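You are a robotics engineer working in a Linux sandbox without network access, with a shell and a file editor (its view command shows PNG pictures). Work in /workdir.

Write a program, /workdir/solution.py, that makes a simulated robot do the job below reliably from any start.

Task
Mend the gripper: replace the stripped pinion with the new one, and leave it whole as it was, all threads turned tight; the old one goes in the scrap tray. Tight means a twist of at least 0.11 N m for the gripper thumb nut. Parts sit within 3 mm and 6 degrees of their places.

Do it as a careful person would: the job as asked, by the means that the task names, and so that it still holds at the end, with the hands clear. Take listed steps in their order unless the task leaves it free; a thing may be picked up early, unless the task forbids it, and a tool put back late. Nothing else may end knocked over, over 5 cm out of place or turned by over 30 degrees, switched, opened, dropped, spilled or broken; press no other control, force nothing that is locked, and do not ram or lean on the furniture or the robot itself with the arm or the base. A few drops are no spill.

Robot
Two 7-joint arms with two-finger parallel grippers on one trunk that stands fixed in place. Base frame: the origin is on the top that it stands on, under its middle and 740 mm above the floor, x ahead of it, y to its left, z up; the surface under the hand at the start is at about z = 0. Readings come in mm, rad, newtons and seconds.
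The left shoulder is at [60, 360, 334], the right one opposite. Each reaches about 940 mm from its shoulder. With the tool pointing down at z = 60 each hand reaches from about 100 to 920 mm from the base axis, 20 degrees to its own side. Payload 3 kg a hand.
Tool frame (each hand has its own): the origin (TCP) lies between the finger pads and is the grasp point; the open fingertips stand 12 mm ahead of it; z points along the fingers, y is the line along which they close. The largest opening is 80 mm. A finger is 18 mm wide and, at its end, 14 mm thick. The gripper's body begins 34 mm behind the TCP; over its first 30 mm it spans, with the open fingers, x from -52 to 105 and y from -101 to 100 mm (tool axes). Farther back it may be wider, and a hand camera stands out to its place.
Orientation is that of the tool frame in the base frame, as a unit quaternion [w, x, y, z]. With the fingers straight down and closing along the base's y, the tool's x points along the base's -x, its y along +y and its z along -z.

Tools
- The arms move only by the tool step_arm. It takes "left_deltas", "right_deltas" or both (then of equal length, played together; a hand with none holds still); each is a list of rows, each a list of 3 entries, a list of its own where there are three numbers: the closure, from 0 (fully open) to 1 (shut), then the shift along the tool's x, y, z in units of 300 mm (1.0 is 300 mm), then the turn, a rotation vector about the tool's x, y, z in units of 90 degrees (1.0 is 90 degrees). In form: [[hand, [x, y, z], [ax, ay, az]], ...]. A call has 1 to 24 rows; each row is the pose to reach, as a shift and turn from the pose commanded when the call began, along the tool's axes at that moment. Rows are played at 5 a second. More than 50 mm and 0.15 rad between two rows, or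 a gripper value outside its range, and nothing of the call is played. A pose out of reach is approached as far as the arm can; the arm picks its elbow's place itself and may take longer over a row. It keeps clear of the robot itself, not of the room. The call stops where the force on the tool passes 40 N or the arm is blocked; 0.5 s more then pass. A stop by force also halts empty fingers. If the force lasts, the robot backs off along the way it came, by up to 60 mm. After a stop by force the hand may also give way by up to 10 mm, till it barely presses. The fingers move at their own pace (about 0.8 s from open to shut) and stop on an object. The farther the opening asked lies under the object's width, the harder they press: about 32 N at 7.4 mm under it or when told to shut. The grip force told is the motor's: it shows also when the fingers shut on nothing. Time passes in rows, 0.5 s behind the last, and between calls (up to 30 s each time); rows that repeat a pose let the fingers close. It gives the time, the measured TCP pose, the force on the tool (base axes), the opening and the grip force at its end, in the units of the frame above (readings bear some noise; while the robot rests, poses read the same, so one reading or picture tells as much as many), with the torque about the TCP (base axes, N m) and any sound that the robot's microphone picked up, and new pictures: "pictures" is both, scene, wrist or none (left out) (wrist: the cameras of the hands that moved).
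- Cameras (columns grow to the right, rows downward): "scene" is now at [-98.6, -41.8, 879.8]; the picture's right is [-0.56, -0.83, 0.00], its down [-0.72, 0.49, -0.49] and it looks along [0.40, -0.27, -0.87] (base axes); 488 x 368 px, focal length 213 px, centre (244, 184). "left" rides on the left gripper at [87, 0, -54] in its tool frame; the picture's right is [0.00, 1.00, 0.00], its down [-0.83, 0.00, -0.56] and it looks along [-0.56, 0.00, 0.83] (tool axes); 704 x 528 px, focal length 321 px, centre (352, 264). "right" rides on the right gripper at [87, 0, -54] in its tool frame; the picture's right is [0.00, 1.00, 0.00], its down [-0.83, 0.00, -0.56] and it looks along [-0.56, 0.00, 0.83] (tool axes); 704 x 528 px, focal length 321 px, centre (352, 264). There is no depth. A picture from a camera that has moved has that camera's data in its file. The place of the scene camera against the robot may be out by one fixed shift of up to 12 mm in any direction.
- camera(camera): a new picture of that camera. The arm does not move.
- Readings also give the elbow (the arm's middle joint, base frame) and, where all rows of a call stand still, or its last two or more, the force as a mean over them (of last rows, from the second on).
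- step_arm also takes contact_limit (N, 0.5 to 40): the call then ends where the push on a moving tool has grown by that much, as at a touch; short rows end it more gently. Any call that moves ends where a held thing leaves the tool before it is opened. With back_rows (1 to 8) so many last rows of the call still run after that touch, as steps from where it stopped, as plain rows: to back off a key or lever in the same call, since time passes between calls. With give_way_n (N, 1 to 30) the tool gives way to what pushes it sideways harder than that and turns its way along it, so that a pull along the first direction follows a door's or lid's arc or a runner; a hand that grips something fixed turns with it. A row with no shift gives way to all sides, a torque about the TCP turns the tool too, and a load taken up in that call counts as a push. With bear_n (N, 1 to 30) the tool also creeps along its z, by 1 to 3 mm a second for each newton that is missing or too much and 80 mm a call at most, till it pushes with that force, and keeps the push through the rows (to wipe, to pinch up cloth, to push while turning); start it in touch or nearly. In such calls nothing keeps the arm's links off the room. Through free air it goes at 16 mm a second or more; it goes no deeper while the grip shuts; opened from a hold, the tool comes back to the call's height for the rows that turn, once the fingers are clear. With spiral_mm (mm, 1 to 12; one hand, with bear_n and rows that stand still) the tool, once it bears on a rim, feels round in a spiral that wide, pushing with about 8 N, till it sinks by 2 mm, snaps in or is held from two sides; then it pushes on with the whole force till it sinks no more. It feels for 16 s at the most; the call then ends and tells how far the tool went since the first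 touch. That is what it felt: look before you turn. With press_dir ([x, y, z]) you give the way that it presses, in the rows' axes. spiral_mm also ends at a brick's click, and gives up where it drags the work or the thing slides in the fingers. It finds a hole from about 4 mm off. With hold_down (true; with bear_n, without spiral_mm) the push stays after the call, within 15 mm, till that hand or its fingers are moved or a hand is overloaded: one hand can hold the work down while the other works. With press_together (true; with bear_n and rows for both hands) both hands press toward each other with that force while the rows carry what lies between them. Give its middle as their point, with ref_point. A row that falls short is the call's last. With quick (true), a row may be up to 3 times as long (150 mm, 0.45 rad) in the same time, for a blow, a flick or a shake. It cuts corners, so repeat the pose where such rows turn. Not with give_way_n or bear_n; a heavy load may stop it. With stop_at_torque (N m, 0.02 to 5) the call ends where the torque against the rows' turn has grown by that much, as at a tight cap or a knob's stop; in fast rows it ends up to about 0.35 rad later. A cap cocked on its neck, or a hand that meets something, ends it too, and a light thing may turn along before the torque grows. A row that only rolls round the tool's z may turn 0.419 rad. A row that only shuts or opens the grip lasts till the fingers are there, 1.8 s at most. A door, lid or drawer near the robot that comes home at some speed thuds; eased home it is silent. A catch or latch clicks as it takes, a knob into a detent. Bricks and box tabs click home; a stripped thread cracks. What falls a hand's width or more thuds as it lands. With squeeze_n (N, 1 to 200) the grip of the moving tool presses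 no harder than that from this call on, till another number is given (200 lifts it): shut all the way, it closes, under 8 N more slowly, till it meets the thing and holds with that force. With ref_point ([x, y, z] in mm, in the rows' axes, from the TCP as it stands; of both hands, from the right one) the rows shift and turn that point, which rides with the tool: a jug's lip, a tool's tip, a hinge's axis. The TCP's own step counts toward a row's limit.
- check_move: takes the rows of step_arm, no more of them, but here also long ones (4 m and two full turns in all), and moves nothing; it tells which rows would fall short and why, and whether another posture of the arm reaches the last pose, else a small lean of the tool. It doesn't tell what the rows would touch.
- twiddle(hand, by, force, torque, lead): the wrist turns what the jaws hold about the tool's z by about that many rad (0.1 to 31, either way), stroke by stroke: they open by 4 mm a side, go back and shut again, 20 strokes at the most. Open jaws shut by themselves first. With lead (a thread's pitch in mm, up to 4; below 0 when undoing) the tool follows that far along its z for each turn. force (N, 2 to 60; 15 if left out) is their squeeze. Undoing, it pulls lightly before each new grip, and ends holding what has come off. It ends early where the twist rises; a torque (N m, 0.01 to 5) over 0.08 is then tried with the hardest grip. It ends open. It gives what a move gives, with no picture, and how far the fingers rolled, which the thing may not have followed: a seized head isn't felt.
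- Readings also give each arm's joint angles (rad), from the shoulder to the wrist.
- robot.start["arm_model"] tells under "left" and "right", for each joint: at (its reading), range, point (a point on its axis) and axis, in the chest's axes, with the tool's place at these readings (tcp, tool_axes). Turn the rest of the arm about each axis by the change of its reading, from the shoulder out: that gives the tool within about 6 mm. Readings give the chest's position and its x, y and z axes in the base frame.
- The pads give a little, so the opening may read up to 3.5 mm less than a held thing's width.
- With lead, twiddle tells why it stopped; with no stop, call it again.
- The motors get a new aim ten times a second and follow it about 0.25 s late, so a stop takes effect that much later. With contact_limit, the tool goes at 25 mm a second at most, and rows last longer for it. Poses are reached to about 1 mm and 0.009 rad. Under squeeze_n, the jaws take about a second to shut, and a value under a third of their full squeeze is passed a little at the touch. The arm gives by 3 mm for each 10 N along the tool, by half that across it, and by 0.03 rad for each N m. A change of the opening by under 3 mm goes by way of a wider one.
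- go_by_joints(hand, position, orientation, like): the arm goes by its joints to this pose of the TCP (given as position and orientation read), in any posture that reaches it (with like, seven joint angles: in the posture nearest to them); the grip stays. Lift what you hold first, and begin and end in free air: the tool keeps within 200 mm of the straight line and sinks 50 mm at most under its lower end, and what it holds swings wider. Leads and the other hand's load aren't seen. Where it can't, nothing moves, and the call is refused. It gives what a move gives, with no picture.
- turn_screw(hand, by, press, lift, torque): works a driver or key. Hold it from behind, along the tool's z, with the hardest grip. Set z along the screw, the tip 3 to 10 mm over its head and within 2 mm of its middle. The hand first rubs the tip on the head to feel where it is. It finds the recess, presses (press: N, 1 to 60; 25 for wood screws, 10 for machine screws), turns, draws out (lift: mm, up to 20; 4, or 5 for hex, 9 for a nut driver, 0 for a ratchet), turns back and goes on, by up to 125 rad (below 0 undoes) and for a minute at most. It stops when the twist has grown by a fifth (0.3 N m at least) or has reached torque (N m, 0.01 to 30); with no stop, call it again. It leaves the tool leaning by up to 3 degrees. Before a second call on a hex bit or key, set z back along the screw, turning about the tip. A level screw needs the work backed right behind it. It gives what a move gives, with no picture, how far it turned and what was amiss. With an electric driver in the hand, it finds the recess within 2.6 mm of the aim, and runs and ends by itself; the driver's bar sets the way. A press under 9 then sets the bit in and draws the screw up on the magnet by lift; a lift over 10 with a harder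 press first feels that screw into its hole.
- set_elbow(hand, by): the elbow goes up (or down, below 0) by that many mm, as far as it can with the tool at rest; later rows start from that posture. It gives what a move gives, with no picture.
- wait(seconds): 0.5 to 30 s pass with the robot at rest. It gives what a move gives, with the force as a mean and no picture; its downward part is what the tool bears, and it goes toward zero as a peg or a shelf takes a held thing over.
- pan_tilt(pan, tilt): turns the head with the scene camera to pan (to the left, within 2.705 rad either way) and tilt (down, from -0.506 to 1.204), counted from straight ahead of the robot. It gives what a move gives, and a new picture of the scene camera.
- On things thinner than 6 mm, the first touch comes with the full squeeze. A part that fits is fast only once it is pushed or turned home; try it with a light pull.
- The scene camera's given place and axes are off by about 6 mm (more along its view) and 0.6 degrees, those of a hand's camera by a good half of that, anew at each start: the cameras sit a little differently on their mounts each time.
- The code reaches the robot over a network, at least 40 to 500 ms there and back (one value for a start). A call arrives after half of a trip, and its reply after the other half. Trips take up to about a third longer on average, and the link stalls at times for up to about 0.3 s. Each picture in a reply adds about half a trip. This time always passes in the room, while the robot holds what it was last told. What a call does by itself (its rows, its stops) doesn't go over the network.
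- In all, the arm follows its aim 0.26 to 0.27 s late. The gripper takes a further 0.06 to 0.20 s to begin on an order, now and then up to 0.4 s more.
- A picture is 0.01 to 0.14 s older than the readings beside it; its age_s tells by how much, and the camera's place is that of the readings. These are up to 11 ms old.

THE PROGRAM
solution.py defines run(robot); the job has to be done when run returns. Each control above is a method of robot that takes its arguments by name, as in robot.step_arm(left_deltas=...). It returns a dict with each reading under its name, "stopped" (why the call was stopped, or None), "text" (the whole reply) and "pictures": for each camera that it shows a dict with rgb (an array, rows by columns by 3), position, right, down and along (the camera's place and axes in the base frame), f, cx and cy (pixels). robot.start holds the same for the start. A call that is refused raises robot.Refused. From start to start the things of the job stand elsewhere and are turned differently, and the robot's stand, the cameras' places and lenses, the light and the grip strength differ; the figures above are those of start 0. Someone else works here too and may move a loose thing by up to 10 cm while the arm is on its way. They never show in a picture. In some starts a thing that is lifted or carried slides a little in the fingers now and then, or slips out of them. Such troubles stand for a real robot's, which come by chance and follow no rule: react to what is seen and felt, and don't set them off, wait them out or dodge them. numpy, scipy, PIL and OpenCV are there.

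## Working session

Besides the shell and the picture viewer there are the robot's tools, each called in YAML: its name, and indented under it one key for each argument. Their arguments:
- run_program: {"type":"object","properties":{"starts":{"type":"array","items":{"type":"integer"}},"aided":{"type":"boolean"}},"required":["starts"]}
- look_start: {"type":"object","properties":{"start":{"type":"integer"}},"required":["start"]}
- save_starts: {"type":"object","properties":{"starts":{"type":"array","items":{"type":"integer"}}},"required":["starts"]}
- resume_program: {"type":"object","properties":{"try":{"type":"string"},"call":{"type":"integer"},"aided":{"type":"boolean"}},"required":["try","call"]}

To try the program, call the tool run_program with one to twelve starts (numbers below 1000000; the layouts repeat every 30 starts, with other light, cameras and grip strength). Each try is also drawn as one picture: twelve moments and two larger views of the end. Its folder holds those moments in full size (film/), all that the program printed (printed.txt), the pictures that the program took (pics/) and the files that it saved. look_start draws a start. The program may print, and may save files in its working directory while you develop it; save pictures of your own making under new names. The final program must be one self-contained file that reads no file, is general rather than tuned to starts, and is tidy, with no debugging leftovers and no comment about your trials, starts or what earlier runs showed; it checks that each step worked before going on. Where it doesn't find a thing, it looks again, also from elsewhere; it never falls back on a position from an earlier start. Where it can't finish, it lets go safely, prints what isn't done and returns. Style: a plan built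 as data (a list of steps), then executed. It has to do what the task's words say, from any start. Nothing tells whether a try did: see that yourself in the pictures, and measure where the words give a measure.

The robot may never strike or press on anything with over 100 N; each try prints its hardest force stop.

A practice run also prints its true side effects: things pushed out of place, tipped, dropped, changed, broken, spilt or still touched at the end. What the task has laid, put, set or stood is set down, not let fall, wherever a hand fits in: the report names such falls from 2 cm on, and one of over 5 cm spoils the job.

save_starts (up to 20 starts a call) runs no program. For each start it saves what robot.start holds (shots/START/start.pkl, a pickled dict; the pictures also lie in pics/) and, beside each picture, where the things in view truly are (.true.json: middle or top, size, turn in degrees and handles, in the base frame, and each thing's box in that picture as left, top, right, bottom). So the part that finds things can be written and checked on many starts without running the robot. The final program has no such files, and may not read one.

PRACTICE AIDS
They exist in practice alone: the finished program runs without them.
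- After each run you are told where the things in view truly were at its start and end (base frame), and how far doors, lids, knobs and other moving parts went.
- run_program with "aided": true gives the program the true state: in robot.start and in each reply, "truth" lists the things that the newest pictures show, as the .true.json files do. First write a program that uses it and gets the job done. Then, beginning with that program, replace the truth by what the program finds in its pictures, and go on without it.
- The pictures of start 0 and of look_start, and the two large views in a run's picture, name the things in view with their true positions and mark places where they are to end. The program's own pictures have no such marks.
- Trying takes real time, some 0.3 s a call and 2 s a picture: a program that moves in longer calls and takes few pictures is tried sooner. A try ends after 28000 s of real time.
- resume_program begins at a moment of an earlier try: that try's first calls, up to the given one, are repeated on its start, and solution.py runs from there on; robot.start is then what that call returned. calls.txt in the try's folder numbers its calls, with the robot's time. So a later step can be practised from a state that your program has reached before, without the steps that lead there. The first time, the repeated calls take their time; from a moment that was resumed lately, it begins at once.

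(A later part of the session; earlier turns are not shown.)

```bash
cd /workdir/dev; cat src/d_job.py
```

```text
# ---------------------------------------------------------------- The job

LEAD = 1.0                              # the studs' pitch
TIGHT_TOP, LOOSE_TOP = 71.0, 77.0       # the top of a nut that is screwed home, and of one that lies on its thread
JAW_TOP = 94.0
PITCH_RADIUS = 15.0                     # the pinion's
HOVER = 135.0                           # a tool at this height carries any part over the jaws
SNUG, TIGHT = 0.09, (0.18, 0.15, 0.13)  # N m; the later ones serve where the fingers slip before the first


@dataclass(eq=False)
class Thing:
    name: str
    shape: Shape
    pose: np.ndarray = None
    known: bool = False         # its pose has been measured from close by


@dataclass(eq=False)
class Part(Thing):
    grip: tuple = None          # where the tool takes it, in its own frame
    width: float = 0            # between the fingers that hold it
    opening: float = 0          # of the fingers that come for it
    seat: np.ndarray = None     # its pose in the housing, as it is put in
    lead_in: float = 0          # how far above its seat it can first meet the housing
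    twist: float = 0            # how far it is turned to and fro when it catches on its way in
    play: tuple = None          # how far it may shift and turn in the fingers
    fitted: bool = True         # it sits in the housing
    tool: np.ndarray = None     # the tool's pose when it was last let go
    socket: np.ndarray = None   # the tool's pose when it was lifted out


def thumb_nut(name, y):
    return Part(name, NUT, grip=(0, 0, 16), width=23, opening=31, seat=flat(0, y, 61), lead_in=6, play=(0.5, 0, 3, 0, 0, 0))


def pinion(name, shape, fitted):
    return Part(name, shape, grip=(0, 0, 26.5), width=15, opening=27, seat=flat(0, 0, 36), lead_in=20, twist=0.17,
                play=(0.5, 0, 3, 0, 0, 0), fitted=fitted)


def area(half_x, half_y, z, x=0.0):
    """Points that cover a level oblong."""
    xs, ys = np.meshgrid(np.linspace(-half_x, half_x, int(half_x / 4) + 2), np.linspace(-half_y, half_y, int(half_y / 4) + 2))
    return ring(np.c_[xs.ravel() + x, ys.ravel()], z)


HOUSING_TOPS = np.vstack([area(70, 31, 47), area(12, 52, LOOSE_TOP), area(6, 9, JAW_TOP, 40), area(6, 9, JAW_TOP, -40)])
TRAY_TOPS = along_edges(sides(ring(oblong(60, 45), 24)), 6)[0]
TRAY_FLOOR = 4.0


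class Job:
    """What is known of the things, and the steps of the plan. A step that raises Fault may be run again."""

    def __init__(self, robot):
        self.hands = [Hand(robot, 'left'), Hand(robot, 'right')]
        self.hand = self.worker = None
        self.housing, self.tray = Thing('gripper housing', HOUSING), Thing('scrap tray', TRAY)
        self.nuts = [thumb_nut('first thumb nut', 40), thumb_nut('second thumb nut', -40)]
        self.bridge = Part('bearing bridge', BRIDGE, grip=(27, 0, 15.5), width=27, opening=38, seat=flat(0, 0, 47, PI / 2),
                           lead_in=20, twist=0.025, play=(3, 0, 3, 0, 0.1, 0))
        self.old, self.new = pinion('stripped pinion', OLD_PINION, True), pinion('new pinion', NEW_PINION, False)
        self.parts = [*self.nuts, self.bridge, self.old, self.new]
        self.jaws = [Part('jaw', JAW, grip=(41, 0, 91), width=18, opening=32, seat=flat(0, 0, 0, yaw)) for yaw in (0, PI)]
        self.bench = self.home = self.jaw_homes = None
        self.bad_spots = []

    # ---- Getting about

    def loose(self):
        return [part for part in self.parts if not part.fitted and part is not self.hand.load]

    def obstacles(self, without=()):
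        tops = [(self.housing, HOUSING_TOPS), (self.tray, TRAY_TOPS)] + [(p, p.shape.points[::5]) for p in self.loose()]
        return np.vstack([self.bench.tops] + [carry(thing.pose, top) for thing, top in tops if thing not in without])

    def way(self, goal, opening, then=()):
        """A clear path to the goal, as low as may be, from which the arm can go on to `then`; None if there is none.

        Where the arm is too cramped to rise or sink, it does so farther out in the open.
        """
        hand, tops = self.hand, self.obstacles()
        pace = 28 if hand.load else 40

        def clear(poses):
            return all(hand.clearance(pose, max(opening, hand.opening), tops) >= 6 for pose in poses)

        for first, last in product([hand.aim, *hand.eased(hand.aim)], [goal, *hand.eased(goal)]):
            for height in (0, 70, HOVER, 180, 240, 320, 400):
                start, end = (raised(pose, max(0, height - pose[2, 3])) for pose in (first, last))
                if clear([start, *hand.line(start, end, pace)]):
                    break
            stops = [hand.aim, first, start, end, last, goal]
            legs = [hand.line(a, b, pace) if not np.allclose(a, b) else [] for a, b in zip(stops, stops[1:])]
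            path = sum(legs, []) or [goal]
            if clear(legs[0] + legs[-1]) and hand.reaches([*path, *then]):
                return path
        return None

    def travel(self, goal, opening=None):
        path = self.way(goal, opening or self.hand.opening)
        if path is None:
            raise Fault('the arm finds no way')
        self.hand.follow(path, opening)
        self.hand.raise_elbow()

    @staticmethod
    def hover(goal):
        """The pose from which the tool goes straight down to the goal."""
        return drawn_back(goal, HOVER - goal[2, 3] if goal[2, 3] > 55 else 50)

    def choose(self, goals, opening, without=(), like=None, margin=4):
        """The easiest of the tool poses that is clear of obstacles and within reach; None if there is none."""
        hand, tops = self.hand, self.obstacles(without)
        like = hand.yaw(hand.aim if like is None else like)
        options = []
        for goal in goals:
            room = hand.clearance(goal, opening, tops)
            twist = abs(hand.yaw(goal) - hand.easy_yaw(goal[:3, 3]))
            stretch = hand.polar(drawn_back(goal, 170)[:3, 3])[0]
            if room >= margin and twist < 2.65 and 230 < stretch < 795:
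                options.append((8 * abs(hand.yaw(goal) - like) + 10 * max(twist - 1.8, 0) + 80 * tilt(goal @ pointing((0, 0, 0), 0))
                                + 0.6 * max(290 - stretch, stretch - 760, 0) - min(room, 22), goal))
        for _, goal in sorted(options, key=lambda option: option[0])[:30]:
            if self.way(self.hover(goal), opening, then=[raised(goal, -8)]):
                return goal
        return None

    def station(self, hand, pitch=0.0):
        return pointing((300, 240 * hand.outward, 400), 0, pitch)

    def straighten(self):
        """If the arm has wound itself up, lift it high and let it unwind."""
        hand = self.hand
        if abs(hand.joints[2]) > 1.3:
            self.travel(raised(hand.aim, max(350 - hand.aim[2, 3], 0)))
            hand.unwind(self.station(hand))

    def use(self, hand):
        """Make this the hand that works, with the other one swung out of its way."""
        if hand is not self.hand:
            if self.hand is not None:
                if self.hand.load:
                    self.put_down()
                self.travel(self.station(self.hand), Hand.OPEN)
                self.straighten()
            idle = self.hands[hand is self.hands[0]]
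            idle.go(pointing(idle.point(700, idle.outward * 2.1, 430), idle.outward * 2.1))
            self.hand = hand
            hand.go(self.station(hand))
        self.straighten()
        if not hand.calibrated:
            self.calibrate()

    # ---- Finding things

    def look_at(self, point, above, turn=0.0):
        """A view of the point from about `above` mm over it, with the hand turned from its bearing."""
        hand, tops = self.hand, self.obstacles()
        opening = hand.opening if hand.load else Hand.OPEN
        distance, bearing, z = hand.polar(point)
        for back, higher, slant in product((0, 70, 150), (0, 50, 110, 190, 280), (0, 0.35, -0.35)):
            easy = np.clip(distance - back, 300, 760)
            height = min(z + above + higher + abs(easy - distance), 400)
            goal = pointing(hand.point(easy, bearing, height), bearing + turn + slant)
            if hand.clearance(goal, opening, tops) >= 12 and (path := self.way(goal, opening)):
                hand.follow(path, opening)
                return hand.look()
        raise Fault('there is no way to look there')

    def track(self, thing, view):
        """Measure a thing that is thought to stand near its known pose. Tells whether the view bears it out."""
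        shape, pose = thing.shape, thing.pose
        matches = [fit([view], shape, pose, ON_LEVEL if shape.period else (10, 10, 0, 0, 0, 0), NEAR)]
        for _, rough in view.sightings(shape)[:2]:
            if apart(rough, pose) < (130 if thing in (self.housing, self.tray) else 25):
                turn = wrap(heading(rough) - heading(pose), shape.period) if shape.period else 0
                start = flat(*rough[:2, 3], pose[2, 3], turn) @ frame(-pose[:3, 3]) @ pose
                matches.append(fit([view], shape, start, ON_LEVEL if shape.period else (10, 10, 0, 0, 0, 0),
                                   WIDE if shape.radius > 40 else NEAR))
        match = best(matches)
        if match.good:
            alike = [match.pose @ turn for turn in self.turns(thing)] if shape.period else [match.pose]
            thing.pose = min(alike, key=lambda other: norm(rotvec(inv(pose) @ other)))
        return match.good

    def search(self, thing):
        """Rough poses of what could be the thing, seen from more and more places round where it last was."""
        last, tried = thing.pose, []
        for x, y, above, turn in ((0, 0, 170, 0), (0, 0, 300, 1), (0, 0, 300, -1), (-120, 0, 380, 0),
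                                  (0, 260, 380, 0), (0, -260, 380, 0), (130, 0, 380, 0)):
            try:
                view = self.look_at(np.r_[last[:2, 3] + (x, y), 0], above, turn)
            except Fault:
                continue
            for _, rough in sorted(view.sightings(thing.shape), key=lambda s: apart(s[1], last) / 600 - s[0])[:3]:
                if all(apart(rough, other) > 20 for other in tried):
                    tried.append(rough)
                    yield rough

    def find(self, thing, guesses=()):
        """Look for a thing till it is found and measured."""
        last, thing.known = thing.pose, False
        for rough in chain(guesses, self.search(thing)):
            if isinstance(thing, Part):
                thing.pose = rough
                if self.examine(thing):
                    return
            else:
                thing.pose = flat(*rough[:3, 3], heading(last) + wrap(heading(rough) - heading(last), PI))
                if self.track(thing, self.look_at(rough[:3, 3], 170)):
                    return
            thing.pose = last
        raise Fault(f'the {thing.name} is not to be found')

    def locate(self, part):
        """Find a loose part unless its pose is known, with the other hand's camera if need be."""
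        if not part.known:
            try:
                self.find(part, [part.pose])
            except Fault:
                self.use(self.other_hand())
                self.find(part, [part.pose])

    def examine(self, part):
        """Measure from three sides how a loose part lies. Tells whether it is there."""
        shape, views, rays = part.shape, [], []
        for turn in (0, 1.1, -1.1):
            view = self.look_at(np.r_[part.pose[:2, 3], 0], 80, turn)
            near = min((pose for _, pose in view.sightings(shape)), key=lambda pose: apart(pose, part.pose), default=None)
            if near is not None and apart(near, part.pose) < 45:
                ray = view.ray(view.project(carry(near, (0, 0, shape.height / 2))))
                rays.append((np.eye(3) - np.outer(ray, ray), view.pose[:3, 3]))
                part.pose = near if not views else part.pose
            elif not views:
                return False
            views.append(view)
        if len(rays) < 2:
            return False
        middle = np.linalg.solve(sum(across for across, _ in rays), sum(across @ origin for across, origin in rays))

        def lying(lean, toward, spin):
            start = flat(*middle, toward) @ frame(turn=(0, lean, 0)) @ flat(0, 0, -0.45 * shape.height, spin)
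            match = fit(views, shape, start, ANY_WAY, WIDE[1:] if shape.radius > 40 else NEAR)
            match.quality -= 0.1 * max(-2 - carry(match.pose, shape.points)[:, 2].min(), 0)
            return match

        matches = []
        for lean in (0, 0.4, PI, PI / 2):
            if not matches or best(matches).quality < shape.fair + 0.2:
                towards = np.arange(6) * PI / 3 if 0 < lean < PI else [0]
                spins = shape.yaws if len(shape.yaws) < 3 else [heading(part.pose)]
                matches += [lying(lean, toward, spin - toward) for toward in towards for spin in spins]
        pose = best(matches).pose
        if best(matches).quality < shape.fair or any(apart(pose, other.pose) < 10 for other in self.loose() if other is not part):
            return False
        if tilt(pose) < 0.1 and abs(pose[2, 3]) < 3:
            pose = fit(views, shape, flat(*pose[:2, 3], 0, heading(pose)), ON_LEVEL).pose
        part.pose, part.known = pose, True
        return True

    def approach(self, thing, goals, opening=None, **options):
        """Hover over the best of the tool poses that `goals` gives for the thing, and look once more.

        Gives that pose, set right by what was seen, and the view; None if no pose is within reach.
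        """
        for _ in range(4):
            before = thing.pose
            goal = self.choose(goals(), opening or self.hand.opening, **options)
            if goal is None:
                return None, None
            self.travel(self.hover(goal), opening)
            view = self.hand.look()
            if not self.track(thing, view):
                self.find(thing)
            elif apart(before, thing.pose) < 10 and norm(rotvec(inv(before) @ thing.pose)) < 0.3:
                return thing.pose @ inv(before) @ goal, view
        raise Fault(f'the {thing.name} does not stay in its place')

    def approach_housing(self, goals, opening=None, **options):
        goal, view = self.approach(self.housing, goals, opening, without=[self.housing], **options)
        if goal is None:
            self.worker = self.hand if self.hand.load else self.other_hand()
            raise Fault('the hand cannot reach into the housing')
        return goal, view

    # ---- Handling parts

    def descend(self, goal, last=32):
        """Bring the open fingers down round a part, feeling their way for the last stretch."""
        hand = self.hand
        near = drawn_back(goal, last)
        hand.go(near, pace=25)
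        hand.settle(near)
        if hand.go(hand.aim @ inv(near) @ goal, pace=5, contact_limit=5):
            raise Fault('the fingers met something on their way down')
        hand.settle(goal)

    def grasp(self, part, pose, goal):
< truncated lines 302-469 >
...t(f'the {part.name} does not go onto its seat')

    def check_seat(self, part, view):
        """How high the view shows the part over its seat; None if it does not show it there."""
        seat = self.housing.pose @ part.seat
        freedom = (0.3, 0.3, 6, 0, 0, 0.1 if part.shape.period else 0)
        match = best([fit([view], part.shape, raised(seat, dz), freedom) for dz in (-4, 2)])
        return match.pose[2, 3] - seat[2, 3] if match.good else None

    def housing_views(self):
        """Views from over the housing's middle: along the bridge, and then at more and more of a slant to it."""
        def goals():
            return [self.housing.pose @ pointing((0, 0, HOVER), yaw + side) for yaw in slants for side in (PI / 2, -PI / 2)]

        for slants in ((0, 0.3, -0.3), (0.5,), (-0.5,), (0.9, -0.9), (1.5,)):
            goal, view = self.approach(self.housing, goals, Hand.OPEN, without=[self.housing])
            if goal is not None:
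                yield view

    # ---- Jaws

    def jaw_places(self):
        """How far out each jaw stands on its track."""
        places = [None, None]
        for view in self.housing_views():
            for k, jaw in enumerate(self.jaws):
                track = self.housing.pose @ jaw.seat
                match = best([fit([view], JAW, track @ frame((x, 0, 0)), (3, 0.5, 0, 0, 0, 0), NEAR[1:], track)
                              for x in (0, -3, 3, -6, 6, -10, 10)])
                if match.good and places[k] is None:
                    jaw.pose, places[k] = match.pose, (inv(track) @ match.pose)[0, 3]
            if None not in places:
                return np.array(places)
        raise Fault('the jaws are not to be made out')

    def shift_jaw(self, jaw, place, by, twist):
        """Grip a jaw and slide it outward by so much; with it, turn the housing by the twist."""
        hand = self.hand

        def goals():
            return [self.housing.pose @ jaw.seat @ frame((place, 0, 0)) @ pointing(jaw.grip, yaw) for yaw in (0, PI)]

        goal, _ = self.approach_housing(goals, jaw.opening)
        self.descend(goal, 20)
        hand.close_on(jaw)
        track = self.housing.pose @ jaw.seat
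        moves = [track @ flat(0, 0, 0, t * twist) @ frame((t * by, 0, 0)) @ inv(track) for t in np.arange(1, 9) / 8]
        end = moves[-1] @ hand.pose
        hand.follow([move @ hand.aim for move in moves])
        hand.settle(end)
        self.housing.pose = self.housing.pose @ flat(0, 0, 0, twist)
        hand.go(opening=jaw.opening)
        self.rise()

    # ---- Thumb nuts

    def at_nut(self, nut):
        """Bring the open fingers round a nut on its stud. Gives the strokes that turn it."""
        hand = self.hand

        def tool(yaw, top=TIGHT_TOP):
            return pointing((*(self.housing.pose @ nut.seat)[:2, 3], top + 2), yaw)

        def grid():
            return hand.easy_yaw(tool(0)[:3, 3]) + np.arange(-12, 13) * 0.2

        _, view = self.approach_housing(lambda: [tool(yaw) for yaw in grid()], nut.opening)
        height = self.check_seat(nut, view)
        if height is None or height > 3:
            nut.fitted, nut.known, nut.pose = False, False, flat(*tool(0)[:2, 3], 0)
            raise Fault(f'the {nut.name} is not on its stud')
        top = np.clip(LOOSE_TOP + height, TIGHT_TOP, LOOSE_TOP)

        yaws, tops, now = grid(), self.obstacles([self.housing]), hand.yaw(hand.aim)
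        clear = [hand.clearance(tool(yaw), nut.opening, tops) >= 12 for yaw in yaws]
        within_reach = cache(lambda k: hand.reaches(hand.line(hand.aim, raised(tool(yaws[k]), 60)) + [raised(tool(yaws[k]), -8)]))
        spans = [range(k, k + n + 1) for n in (16, 12, 9, 7, 5, 4, 3) for k in range(len(yaws) - n)]
        for span in sorted(spans, key=lambda span: (-len(span), abs(yaws[span].mean() - now))):
            if all(clear[k] for k in span) and all(within_reach(k) for k in [span[0], span[-1], *span[1:-1]]):
                goal = tool(yaws[span].mean(), top)
                self.travel(self.hover(goal))
                self.descend(goal)
                return Strokes(hand, nut, top, yaws[span[0]], yaws[span[-1]])
        self.worker = self.other_hand()
        raise Fault(f'there is no room to turn the {nut.name}')

    def break_loose(self, strokes):
        """Start a tight nut with a short stroke, and see that the housing has not turned along."""
        before = heading(self.housing.pose)
        strokes.stroke(0.45, 0.08)
        if self.track(self.housing, self.hand.look()) and wrap(heading(self.housing.pose) - before) > 0.3:
            strokes.stroke(-0.45, 0.08)
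            raise Fault(f'the {strokes.nut.name} does not come loose')

    def unscrew(self, nut):
        """Undo a nut and lift it off."""
        strokes = self.at_nut(nut)
        if strokes.top < TIGHT_TOP + 1.5:
            self.break_loose(strokes)
        for turns in ((LOOSE_TOP - strokes.top) / LEAD + 0.5, 1, 1):
            strokes.wind(turns, 0.4)
            if strokes.is_free():
                self.lift(nut, self.hand.pose @ inv(pointing((0, 0, nut.grip[2] + 2), 0)))
                return
        raise Fault(f'the {nut.name} does not come off')

    # ---- Steps of the plan

    def survey(self):
        """Find the housing, the tray and the new pinion from above, and map the bench."""
        things = [self.housing, self.tray, self.new]
        for hand in self.hands:
            hand.go(raised(hand.aim, max(400 - hand.aim[2, 3], 0)), Hand.OPEN)
        views = []
        for shift, yaw in ((0, 0), (-110, 0.4), (110, -0.4)):
            for hand in self.hands:
                for pitch in (0, 0.4):
                    hand.go(flat(abs(shift) / 3, shift * hand.outward, 0) @ self.station(hand, pitch) @ flat(0, 0, 0, yaw))
                    views.append(hand.look())
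            for thing in things:
                centre = flat(300, 0, 0) if self.housing.pose is None else self.housing.pose
                seen = [sighting for view in views for sighting in view.sightings(thing.shape)]
                thing.pose = max(seen, key=lambda s: s[0] - apart(s[1], centre) / 2000, default=(0, None))[1]
            if all(thing.pose is not None for thing in things):
                break
        else:
            raise Fault('not in sight: ' + ', '.join(thing.name for thing in things if thing.pose is None))
        self.bench = Bench(views, self.housing.pose)

        def handiness(hand):
            housing, *others = (hand.polar(thing.pose[:3, 3])[0] for thing in things)
            return -max(abs(housing - 565), 155), sum(200 < distance < 790 for distance in others), -abs(housing - 540)

        self.worker = max(self.hands, key=handiness)

    def calibrate(self):
        """Measure the housing from several sides, and with it how the camera sits on the hand."""
        hand, housing = self.hand, self.housing
        views = [self.look_at(housing.pose[:3, 3], 210)]
        if not self.track(housing, views[0]):
            self.find(housing)
            views = []
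        views += [self.look_at(housing.pose[:3, 3], above, turn) for above, turn in ((190, -1.2), (HOVER, -1.2), (HOVER, 0), (HOVER, 1.2))]
        match = fit(views, HOUSING, housing.pose, ON_LEVEL, (20, 10, 5, 3, 2, 2), calibrate=True)
        if match.quality < HOUSING.fair + 0.1:
            raise Fault('the views of the housing do not agree')
        housing.pose, hand.mount, hand.calibrated = match.pose, match.mount, True

    def note_state(self):
        """Note how the gripper stands, so that it can be left so."""
        self.use(self.worker)
        self.jaw_homes = self.jaw_places()
        self.home = self.housing.pose

    def restore(self):
        """Bring the jaws back to their places and the housing to its heading, if the work has shifted them."""
        self.use(self.worker)
        for rounds_left in range(4, -1, -1):
            places = self.jaw_places()
            shifts, twist = self.jaw_homes - places, wrap(heading(self.home) - heading(self.housing.pose))
            k = abs(shifts).argmax()
            if abs(shifts[k]) < (1.2 if rounds_left else 2.2) and abs(twist) < (0.2 if rounds_left else 0.4):
                self.new.seat = flat(0, 0, self.new.seat[2, 3], places.mean() / PITCH_RADIUS)
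                return
            if rounds_left:
                self.shift_jaw(self.jaws[k], places[k], shifts[k], np.clip(twist, -0.4, 0.4) * (abs(twist) > 0.1))
        raise Fault('the jaws do not stay in their places')

    def remove(self, part):
        """Take a nut or the bridge off the housing and lay it on the bench."""
        self.use(self.worker)
        if part.fitted:
            (self.unscrew if part in self.nuts else self.take_out)(part)
            self.put_down()
        self.locate(part)
        if tilt(part.pose) > 0.01 or apart(part.pose, self.housing.pose) < 120:
            self.fetch(part)
            self.put_down()

    def in_tray(self, part):
        """Look whether the part lies in the tray."""
        view = self.look_at(self.tray.pose[:3, 3], 130)
        if not self.track(self.tray, view):
            self.find(self.tray)
            view = self.hand.look()
        floor = view.draw([carry(self.tray.pose, prism(oblong(50, 35), TRAY_FLOOR, 12))], fine=1) > 0
        return (floor & (view.colours[part.shape.colour] > 0)).sum() > 0.35 * view.cover(part.shape, self.tray.pose).sum()

    def scrap(self, part):
        """Take the part out and set it down in the tray; the other hand takes over if that is too far."""
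        def goals():
            return [self.tray.pose @ flat(x, y, TRAY_FLOOR + 20 * abs(pitch), yaw) @ frame(turn=(0, pitch, 0)) @ inv(self.hand.hold)
                    for x, y in ((0, 0), (18, 0), (-18, 0)) for yaw in np.arange(12) * PI / 6 for pitch in (0, 0.25, -0.25)]

        for _ in range(3):
            if part.fitted:
                self.use(self.worker)
                self.take_out(part)
            elif not part.known and apart(part.pose, self.tray.pose) < 150 and self.in_tray(part):
                return
            elif not self.pick_up(part):
                self.use(self.other_hand())
                continue
            goal, _ = self.approach(self.tray, goals, without=[self.tray])
            if goal is not None:
                self.lower(goal, TRAY_FLOOR)
                part.known = False
                if self.in_tray(part):
                    return
                raise Fault(f'the {part.name} is not in the tray')
            self.put_down()
            self.use(self.other_hand())
        raise Fault(f'the {part.name} cannot be brought to the tray')

    def install(self, part):
        """Put a loose part on its seat in the housing."""
        self.use(self.worker)
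        if not part.fitted:
            self.fetch(part)
            self.put_in(part)
        if part not in self.nuts and not any(view.share(part.shape, self.housing.pose @ part.seat) > 0.4
                                             for view in self.housing_views()):
            part.fitted = part.known = False
            raise Fault(f'the {part.name} is not on its seat')

    def run_down(self, nut):
        """Screw a nut on till it is snug."""
        self.install(nut)
        snug = self.at_nut(nut).draw_up()
        self.rise()
        if not snug:
            raise Fault(f'the {nut.name} does not draw up')

    def tighten(self, nut):
        """Give a snug nut its twist, in strokes so short that the housing cannot be spun round."""
        self.install(nut)
        strokes = self.at_nut(nut)
        for twist in TIGHT:
            if strokes.top < TIGHT_TOP + 1.2 and strokes.stroke(-0.4, 0.08, stop_at_torque=twist):
                self.rise()
                return
            strokes.draw_up()
        raise Fault(f'the {nut.name} does not come tight')

    def inspect(self):
        unsure = self.nuts
        for view in self.housing_views():
            heights = [self.check_seat(nut, view) for nut in unsure]
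            unsure = [nut for nut, height in zip(unsure, heights) if height is None or LOOSE_TOP + height > TIGHT_TOP + 1.5]
            if not unsure:
                return
        raise Fault(f'the {unsure[0].name} is not screwed home')

    def withdraw(self):
        if self.hand is not None and not self.hand.load:
            self.travel(self.station(self.hand), Hand.OPEN)

    def recover(self):
        """After a fault: empty the hand without dropping anything, and bring it into free air."""
        hand = self.hand
        if hand is None:
            return
        if not hand.load:
            hand.go(opening=max(hand.opening, min(hand.width + 8, Hand.OPEN)))
        height = HOVER if apart(hand.aim, self.housing.pose) < 150 else 70
        if hand.aim[2, 3] < height - 1:
            ways = [hand.line(hand.aim, raised(hand.aim, height - hand.aim[2, 3]) @ frame(turn=lean), 15)
                    for lean in np.vstack([np.zeros(3), 0.2 * np.eye(3), -0.2 * np.eye(3)])]
            hand.follow(next(filter(hand.reaches, ways), ways[0]))
        self.straighten()
        if hand.load:
            self.put_down()


ATTEMPTS = 5


def make_plan(job):
    first, second = job.nuts
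    return [('find the things on the bench', job.survey),
            ('note how the gripper stands', job.note_state),
            ('take off the first thumb nut', job.remove, first),
            ('take off the second thumb nut', job.remove, second),
            ('take off the bearing bridge', job.remove, job.bridge),
            ('put the stripped pinion in the scrap tray', job.scrap, job.old),
            ('line up the jaws', job.restore),
            ('put in the new pinion', job.install, job.new),
            ('put on the bearing bridge', job.install, job.bridge),
            ('screw on the first thumb nut', job.run_down, first),
            ('screw on the second thumb nut', job.run_down, second),
            ('tighten the first thumb nut', job.tighten, first),
            ('tighten the second thumb nut', job.tighten, second),
            ('leave the jaws as they were', job.restore),
            ('check the mended gripper', job.inspect),
            ('take the hands away', job.withdraw)]


def attempt(robot, title, action, *arguments):
    """Tells whether the action went through."""
    try:
        action(*arguments)
    except (Fault, ValueError, robot.Refused) as fault:
        print(f'Could not {title}: {fault}')
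        return False
    return True


def run(robot):
    job = Job(robot)
    plan = make_plan(job)
    for number, step in enumerate(plan):
        for _ in range(ATTEMPTS):
            if attempt(robot, *step):
                break
            any(attempt(robot, 'free the hand', job.recover) for _ in range(3))
        else:
            attempt(robot, *plan[-1])
            print('Not done:', '; '.join(title for title, *_ in plan[number:]))
            return
    print('The gripper is mended, and the stripped pinion is in the scrap tray.')
```

```bash
cd /workdir/dev; sed -n 295,475p src/d_job.py
```

```text
        hand.go(near, pace=25)
        hand.settle(near)
        if hand.go(hand.aim @ inv(near) @ goal, pace=5, contact_limit=5):
            raise Fault('the fingers met something on their way down')
        hand.settle(goal)

    def grasp(self, part, pose, goal):
        self.descend(goal, 42 if part.fitted else 32)
        self.hand.close_on(part)
        self.lift(part, pose)

    def lift(self, part, pose):
        """Raise the part that the fingers have closed on."""
        hand = self.hand
        hand.load, hand.hold = part, inv(hand.pose) @ pose
        hand.hold[1, 3] = 0
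        if part is self.bridge:
            hand.hold[:3, :3] = flat(0, 0, 0, -wrap(heading(hand.hold), PI))[:3, :3] @ hand.hold[:3, :3]
        start = hand.aim
        if part.fitted:
            part.socket = start
            if hand.go(raised(start, part.lead_in + 4), pace=4, contact_limit=2.5):
                hand.go(start, pace=3, contact_limit=5)
                self.let_go()
                raise Fault(f'the {part.name} does not come out')
            part.fitted = False
        hand.go(self.hover(start), pace=15)

    def rise(self):
        self.hand.go(self.hover(self.hand.aim), pace=20)

    def let_go(self):
        hand = self.hand
        part, hand.load = hand.load, None
        part.pose, part.tool = hand.pose @ hand.hold, hand.aim
        hand.follow([hand.aim] * 2, part.opening)
        self.rise()

    def check_hold(self, view):
        """See how the load sits in the fingers; it may have slid."""
        hand = self.hand
        match = fit([view], hand.load.shape, hand.pose @ hand.hold, hand.load.play, axes=hand.pose)
        if match.quality > 0.7 * hand.load.shape.fair:
            hand.hold = inv(hand.pose) @ match.pose

    @staticmethod
    def turns(thing):
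        """The turns about its own axis that leave a thing as it is."""
        return [flat(0, 0, 0, yaw) for yaw in np.arange(0, 6.28, thing.shape.period or PI / 12)]

    def between_jaws(self, part, goals):
        """Leave out the tool poses whose fingers would meet the jaws."""
        return [goal for goal in goals if part not in (self.old, self.new)
                or abs(wrap(heading(goal) - heading(self.housing.pose), PI)) < 0.7]

    def take_out(self, part):
        def goals():
            return self.between_jaws(part, [self.housing.pose @ part.seat @ turn @ pointing(part.grip, 0)
                                            for turn in self.turns(part)])

        goal, _ = self.approach_housing(goals, part.opening)
        self.grasp(part, self.housing.pose @ part.seat, goal)

    def pick_up(self, part):
        """Pick up a loose part; in a tight place, higher up and with more of a lean. Tells whether the hand reaches it."""
        def goals():
            return [part.pose @ turn @ raised(pointing(part.grip, 0, pitch), higher)
                    for turn in self.turns(part) for pitch in pitches]

        if self.hand.load is part:
            return True
        self.locate(part)
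        for pitches, higher, margin in (((0, 0.25, -0.25), 0, 4),
                                        ((0, 0.25, -0.25, 0.5, -0.5, 0.75), min(part.shape.height / 4, 4), 2)):
            goal, _ = self.approach(part, goals, part.opening + 4, without=[part], like=part.tool, margin=margin)
            if goal is not None:
                self.grasp(part, part.pose, goal)
                return True
        return False

    def lower(self, goal, floor):
        """Lower the load till it touches, and let go of it if that is at the level expected."""
        hand = self.hand
        touched = (hand.go(raised(goal, 10), pace=5, contact_limit=4)
                   or hand.go(raised(goal, -8), pace=2.5, contact_limit=2.5))
        bottom = carry(hand.pose @ hand.hold, hand.load.shape.points)[:, 2].min()
        if not touched or bottom > floor + 8:
            hand.go(self.hover(goal), pace=15)
            raise Fault(f'the {hand.load.name} did not come to rest')
        self.let_go()

    def spots(self, part):
        """Bare places for a part, the handiest first."""
        cells, need = self.bench.cells[::3, ::3].reshape(-1, 3), max(part.shape.radius + 12, 42)
        free = (self.bench.room[::3, ::3].ravel() >= need) & (cells[:, 0] > 140)
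        taken = [(self.housing.pose, 100), (self.tray.pose, 80), *((pose, 10) for pose in self.bad_spots),
                 *((other.pose, other.shape.radius + 15) for other in self.loose())]
        for pose, radius in taken:
            free &= norm(cells[:, :2] - pose[:2, 3], axis=1) >= radius + need
        cost = norm(cells[:, :2] - self.housing.pose[:2, 3], axis=1) + 0.5 * norm(cells[:, :2] - self.hand.aim[:2, 3], axis=1)
        for hand in self.hands:
            distance = norm(cells[:, :2] - hand.shoulder, axis=1)
            cost += 4 * np.maximum(330 - distance, 0) + 4 * np.maximum(distance - 720, 0)
        cost += 2 * np.maximum(80 - self.bench.room[::3, ::3].ravel(), 0)
        for _ in range(12):
            if free.any():
                spot = cells[np.where(free, cost, np.inf).argmin()]
                free &= norm(cells - spot, axis=1) > 35
                yield flat(*spot)

    def put_down(self):
        """Stand the load on a bare place of the bench."""
        hand, part = self.hand, self.hand.load
        self.check_hold(hand.look())
        for spot in self.spots(part):
            goals = [spot @ flat(0, 0, 0, yaw) @ inv(hand.hold) for yaw in np.arange(16) * PI / 8]
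            goal = self.choose(goals, part.opening + 4, margin=15)
            if goal is not None:
                self.travel(self.hover(goal))
                self.bad_spots.append(spot)
                self.lower(goal, 0)
                self.bad_spots.pop()
                part.pose = flat(*part.pose[:2, 3], 0, heading(part.pose))
                part.known = self.track(part, hand.look())
                return
        raise Fault(f'there is no room for the {part.name}')

    def other_hand(self):
        return self.hands[self.hand is self.hands[0]]

    def fetch(self, part):
        """Get a loose part into the working hand, held square. The other hand may have to bring it."""
        for _ in range(5):
            if not self.pick_up(part):
                self.use(self.other_hand())
                continue
            square = tilt(self.hand.hold @ pointing((0, 0, 0), 0)) < 0.05 and tilt(part.pose) < 0.01
            if square and self.hand is self.worker:
                return
            self.put_down()
            self.use(self.worker)
        raise Fault(f'the {part.name} cannot be picked up')

    def put_in(self, part):
        """Lower the held part onto its seat, feeling round for it if it does not go in at once."""
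        hand = self.hand

        def upright(turn):
            seat = self.housing.pose @ part.seat @ turn
            tool = pointing((0, 0, 0), heading(seat @ inv(hand.hold)))
            return frame(seat[:3, 3] - carry(tool, hand.hold[:3, 3])) @ tool

        def short():
            return (hand.pose @ hand.hold)[2, 3] - part.seat[2, 3]

        for width in (1.0, 1.6, 2.4):
            goal, view = self.approach_housing(lambda: self.between_jaws(part, map(upright, self.turns(part))), like=part.socket)
            self.check_hold(view)
            if tilt(hand.hold @ pointing((0, 0, 0), 0)) > 0.07:
                raise Fault(f'the {part.name} has tipped in the fingers')
            goal = min(map(upright, self.turns(part)), key=lambda tool: norm(rotvec(inv(goal) @ tool)))
            above = raised(goal, part.lead_in + 5)
            hand.go(above, pace=15)
            hand.settle(above)
            hand.go(raised(hand.aim, -part.lead_in - 9), pace=2.5, contact_limit=3)
            for _ in range(3):
                if short() > 2:
                    hand.rub(goal, width, part.twist * np.sqrt(width))
            if short() <= 3.2:
                self.let_go()
                part.fitted = True
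                return
            hand.go(raised(hand.aim, above[2, 3] - hand.aim[2, 3]), pace=3)
            hand.go(self.hover(goal), pace=15)
        raise Fault(f'the {part.name} does not go onto its seat')

    def check_seat(self, part, view):
        """How high the view shows the part over its seat; None if it does not show it there."""
        seat = self.housing.pose @ part.seat
        freedom = (0.3, 0.3, 6, 0, 0, 0.1 if part.shape.period else 0)
        match = best([fit([view], part.shape, raised(seat, dz), freedom) for dz in (-4, 2)])
```

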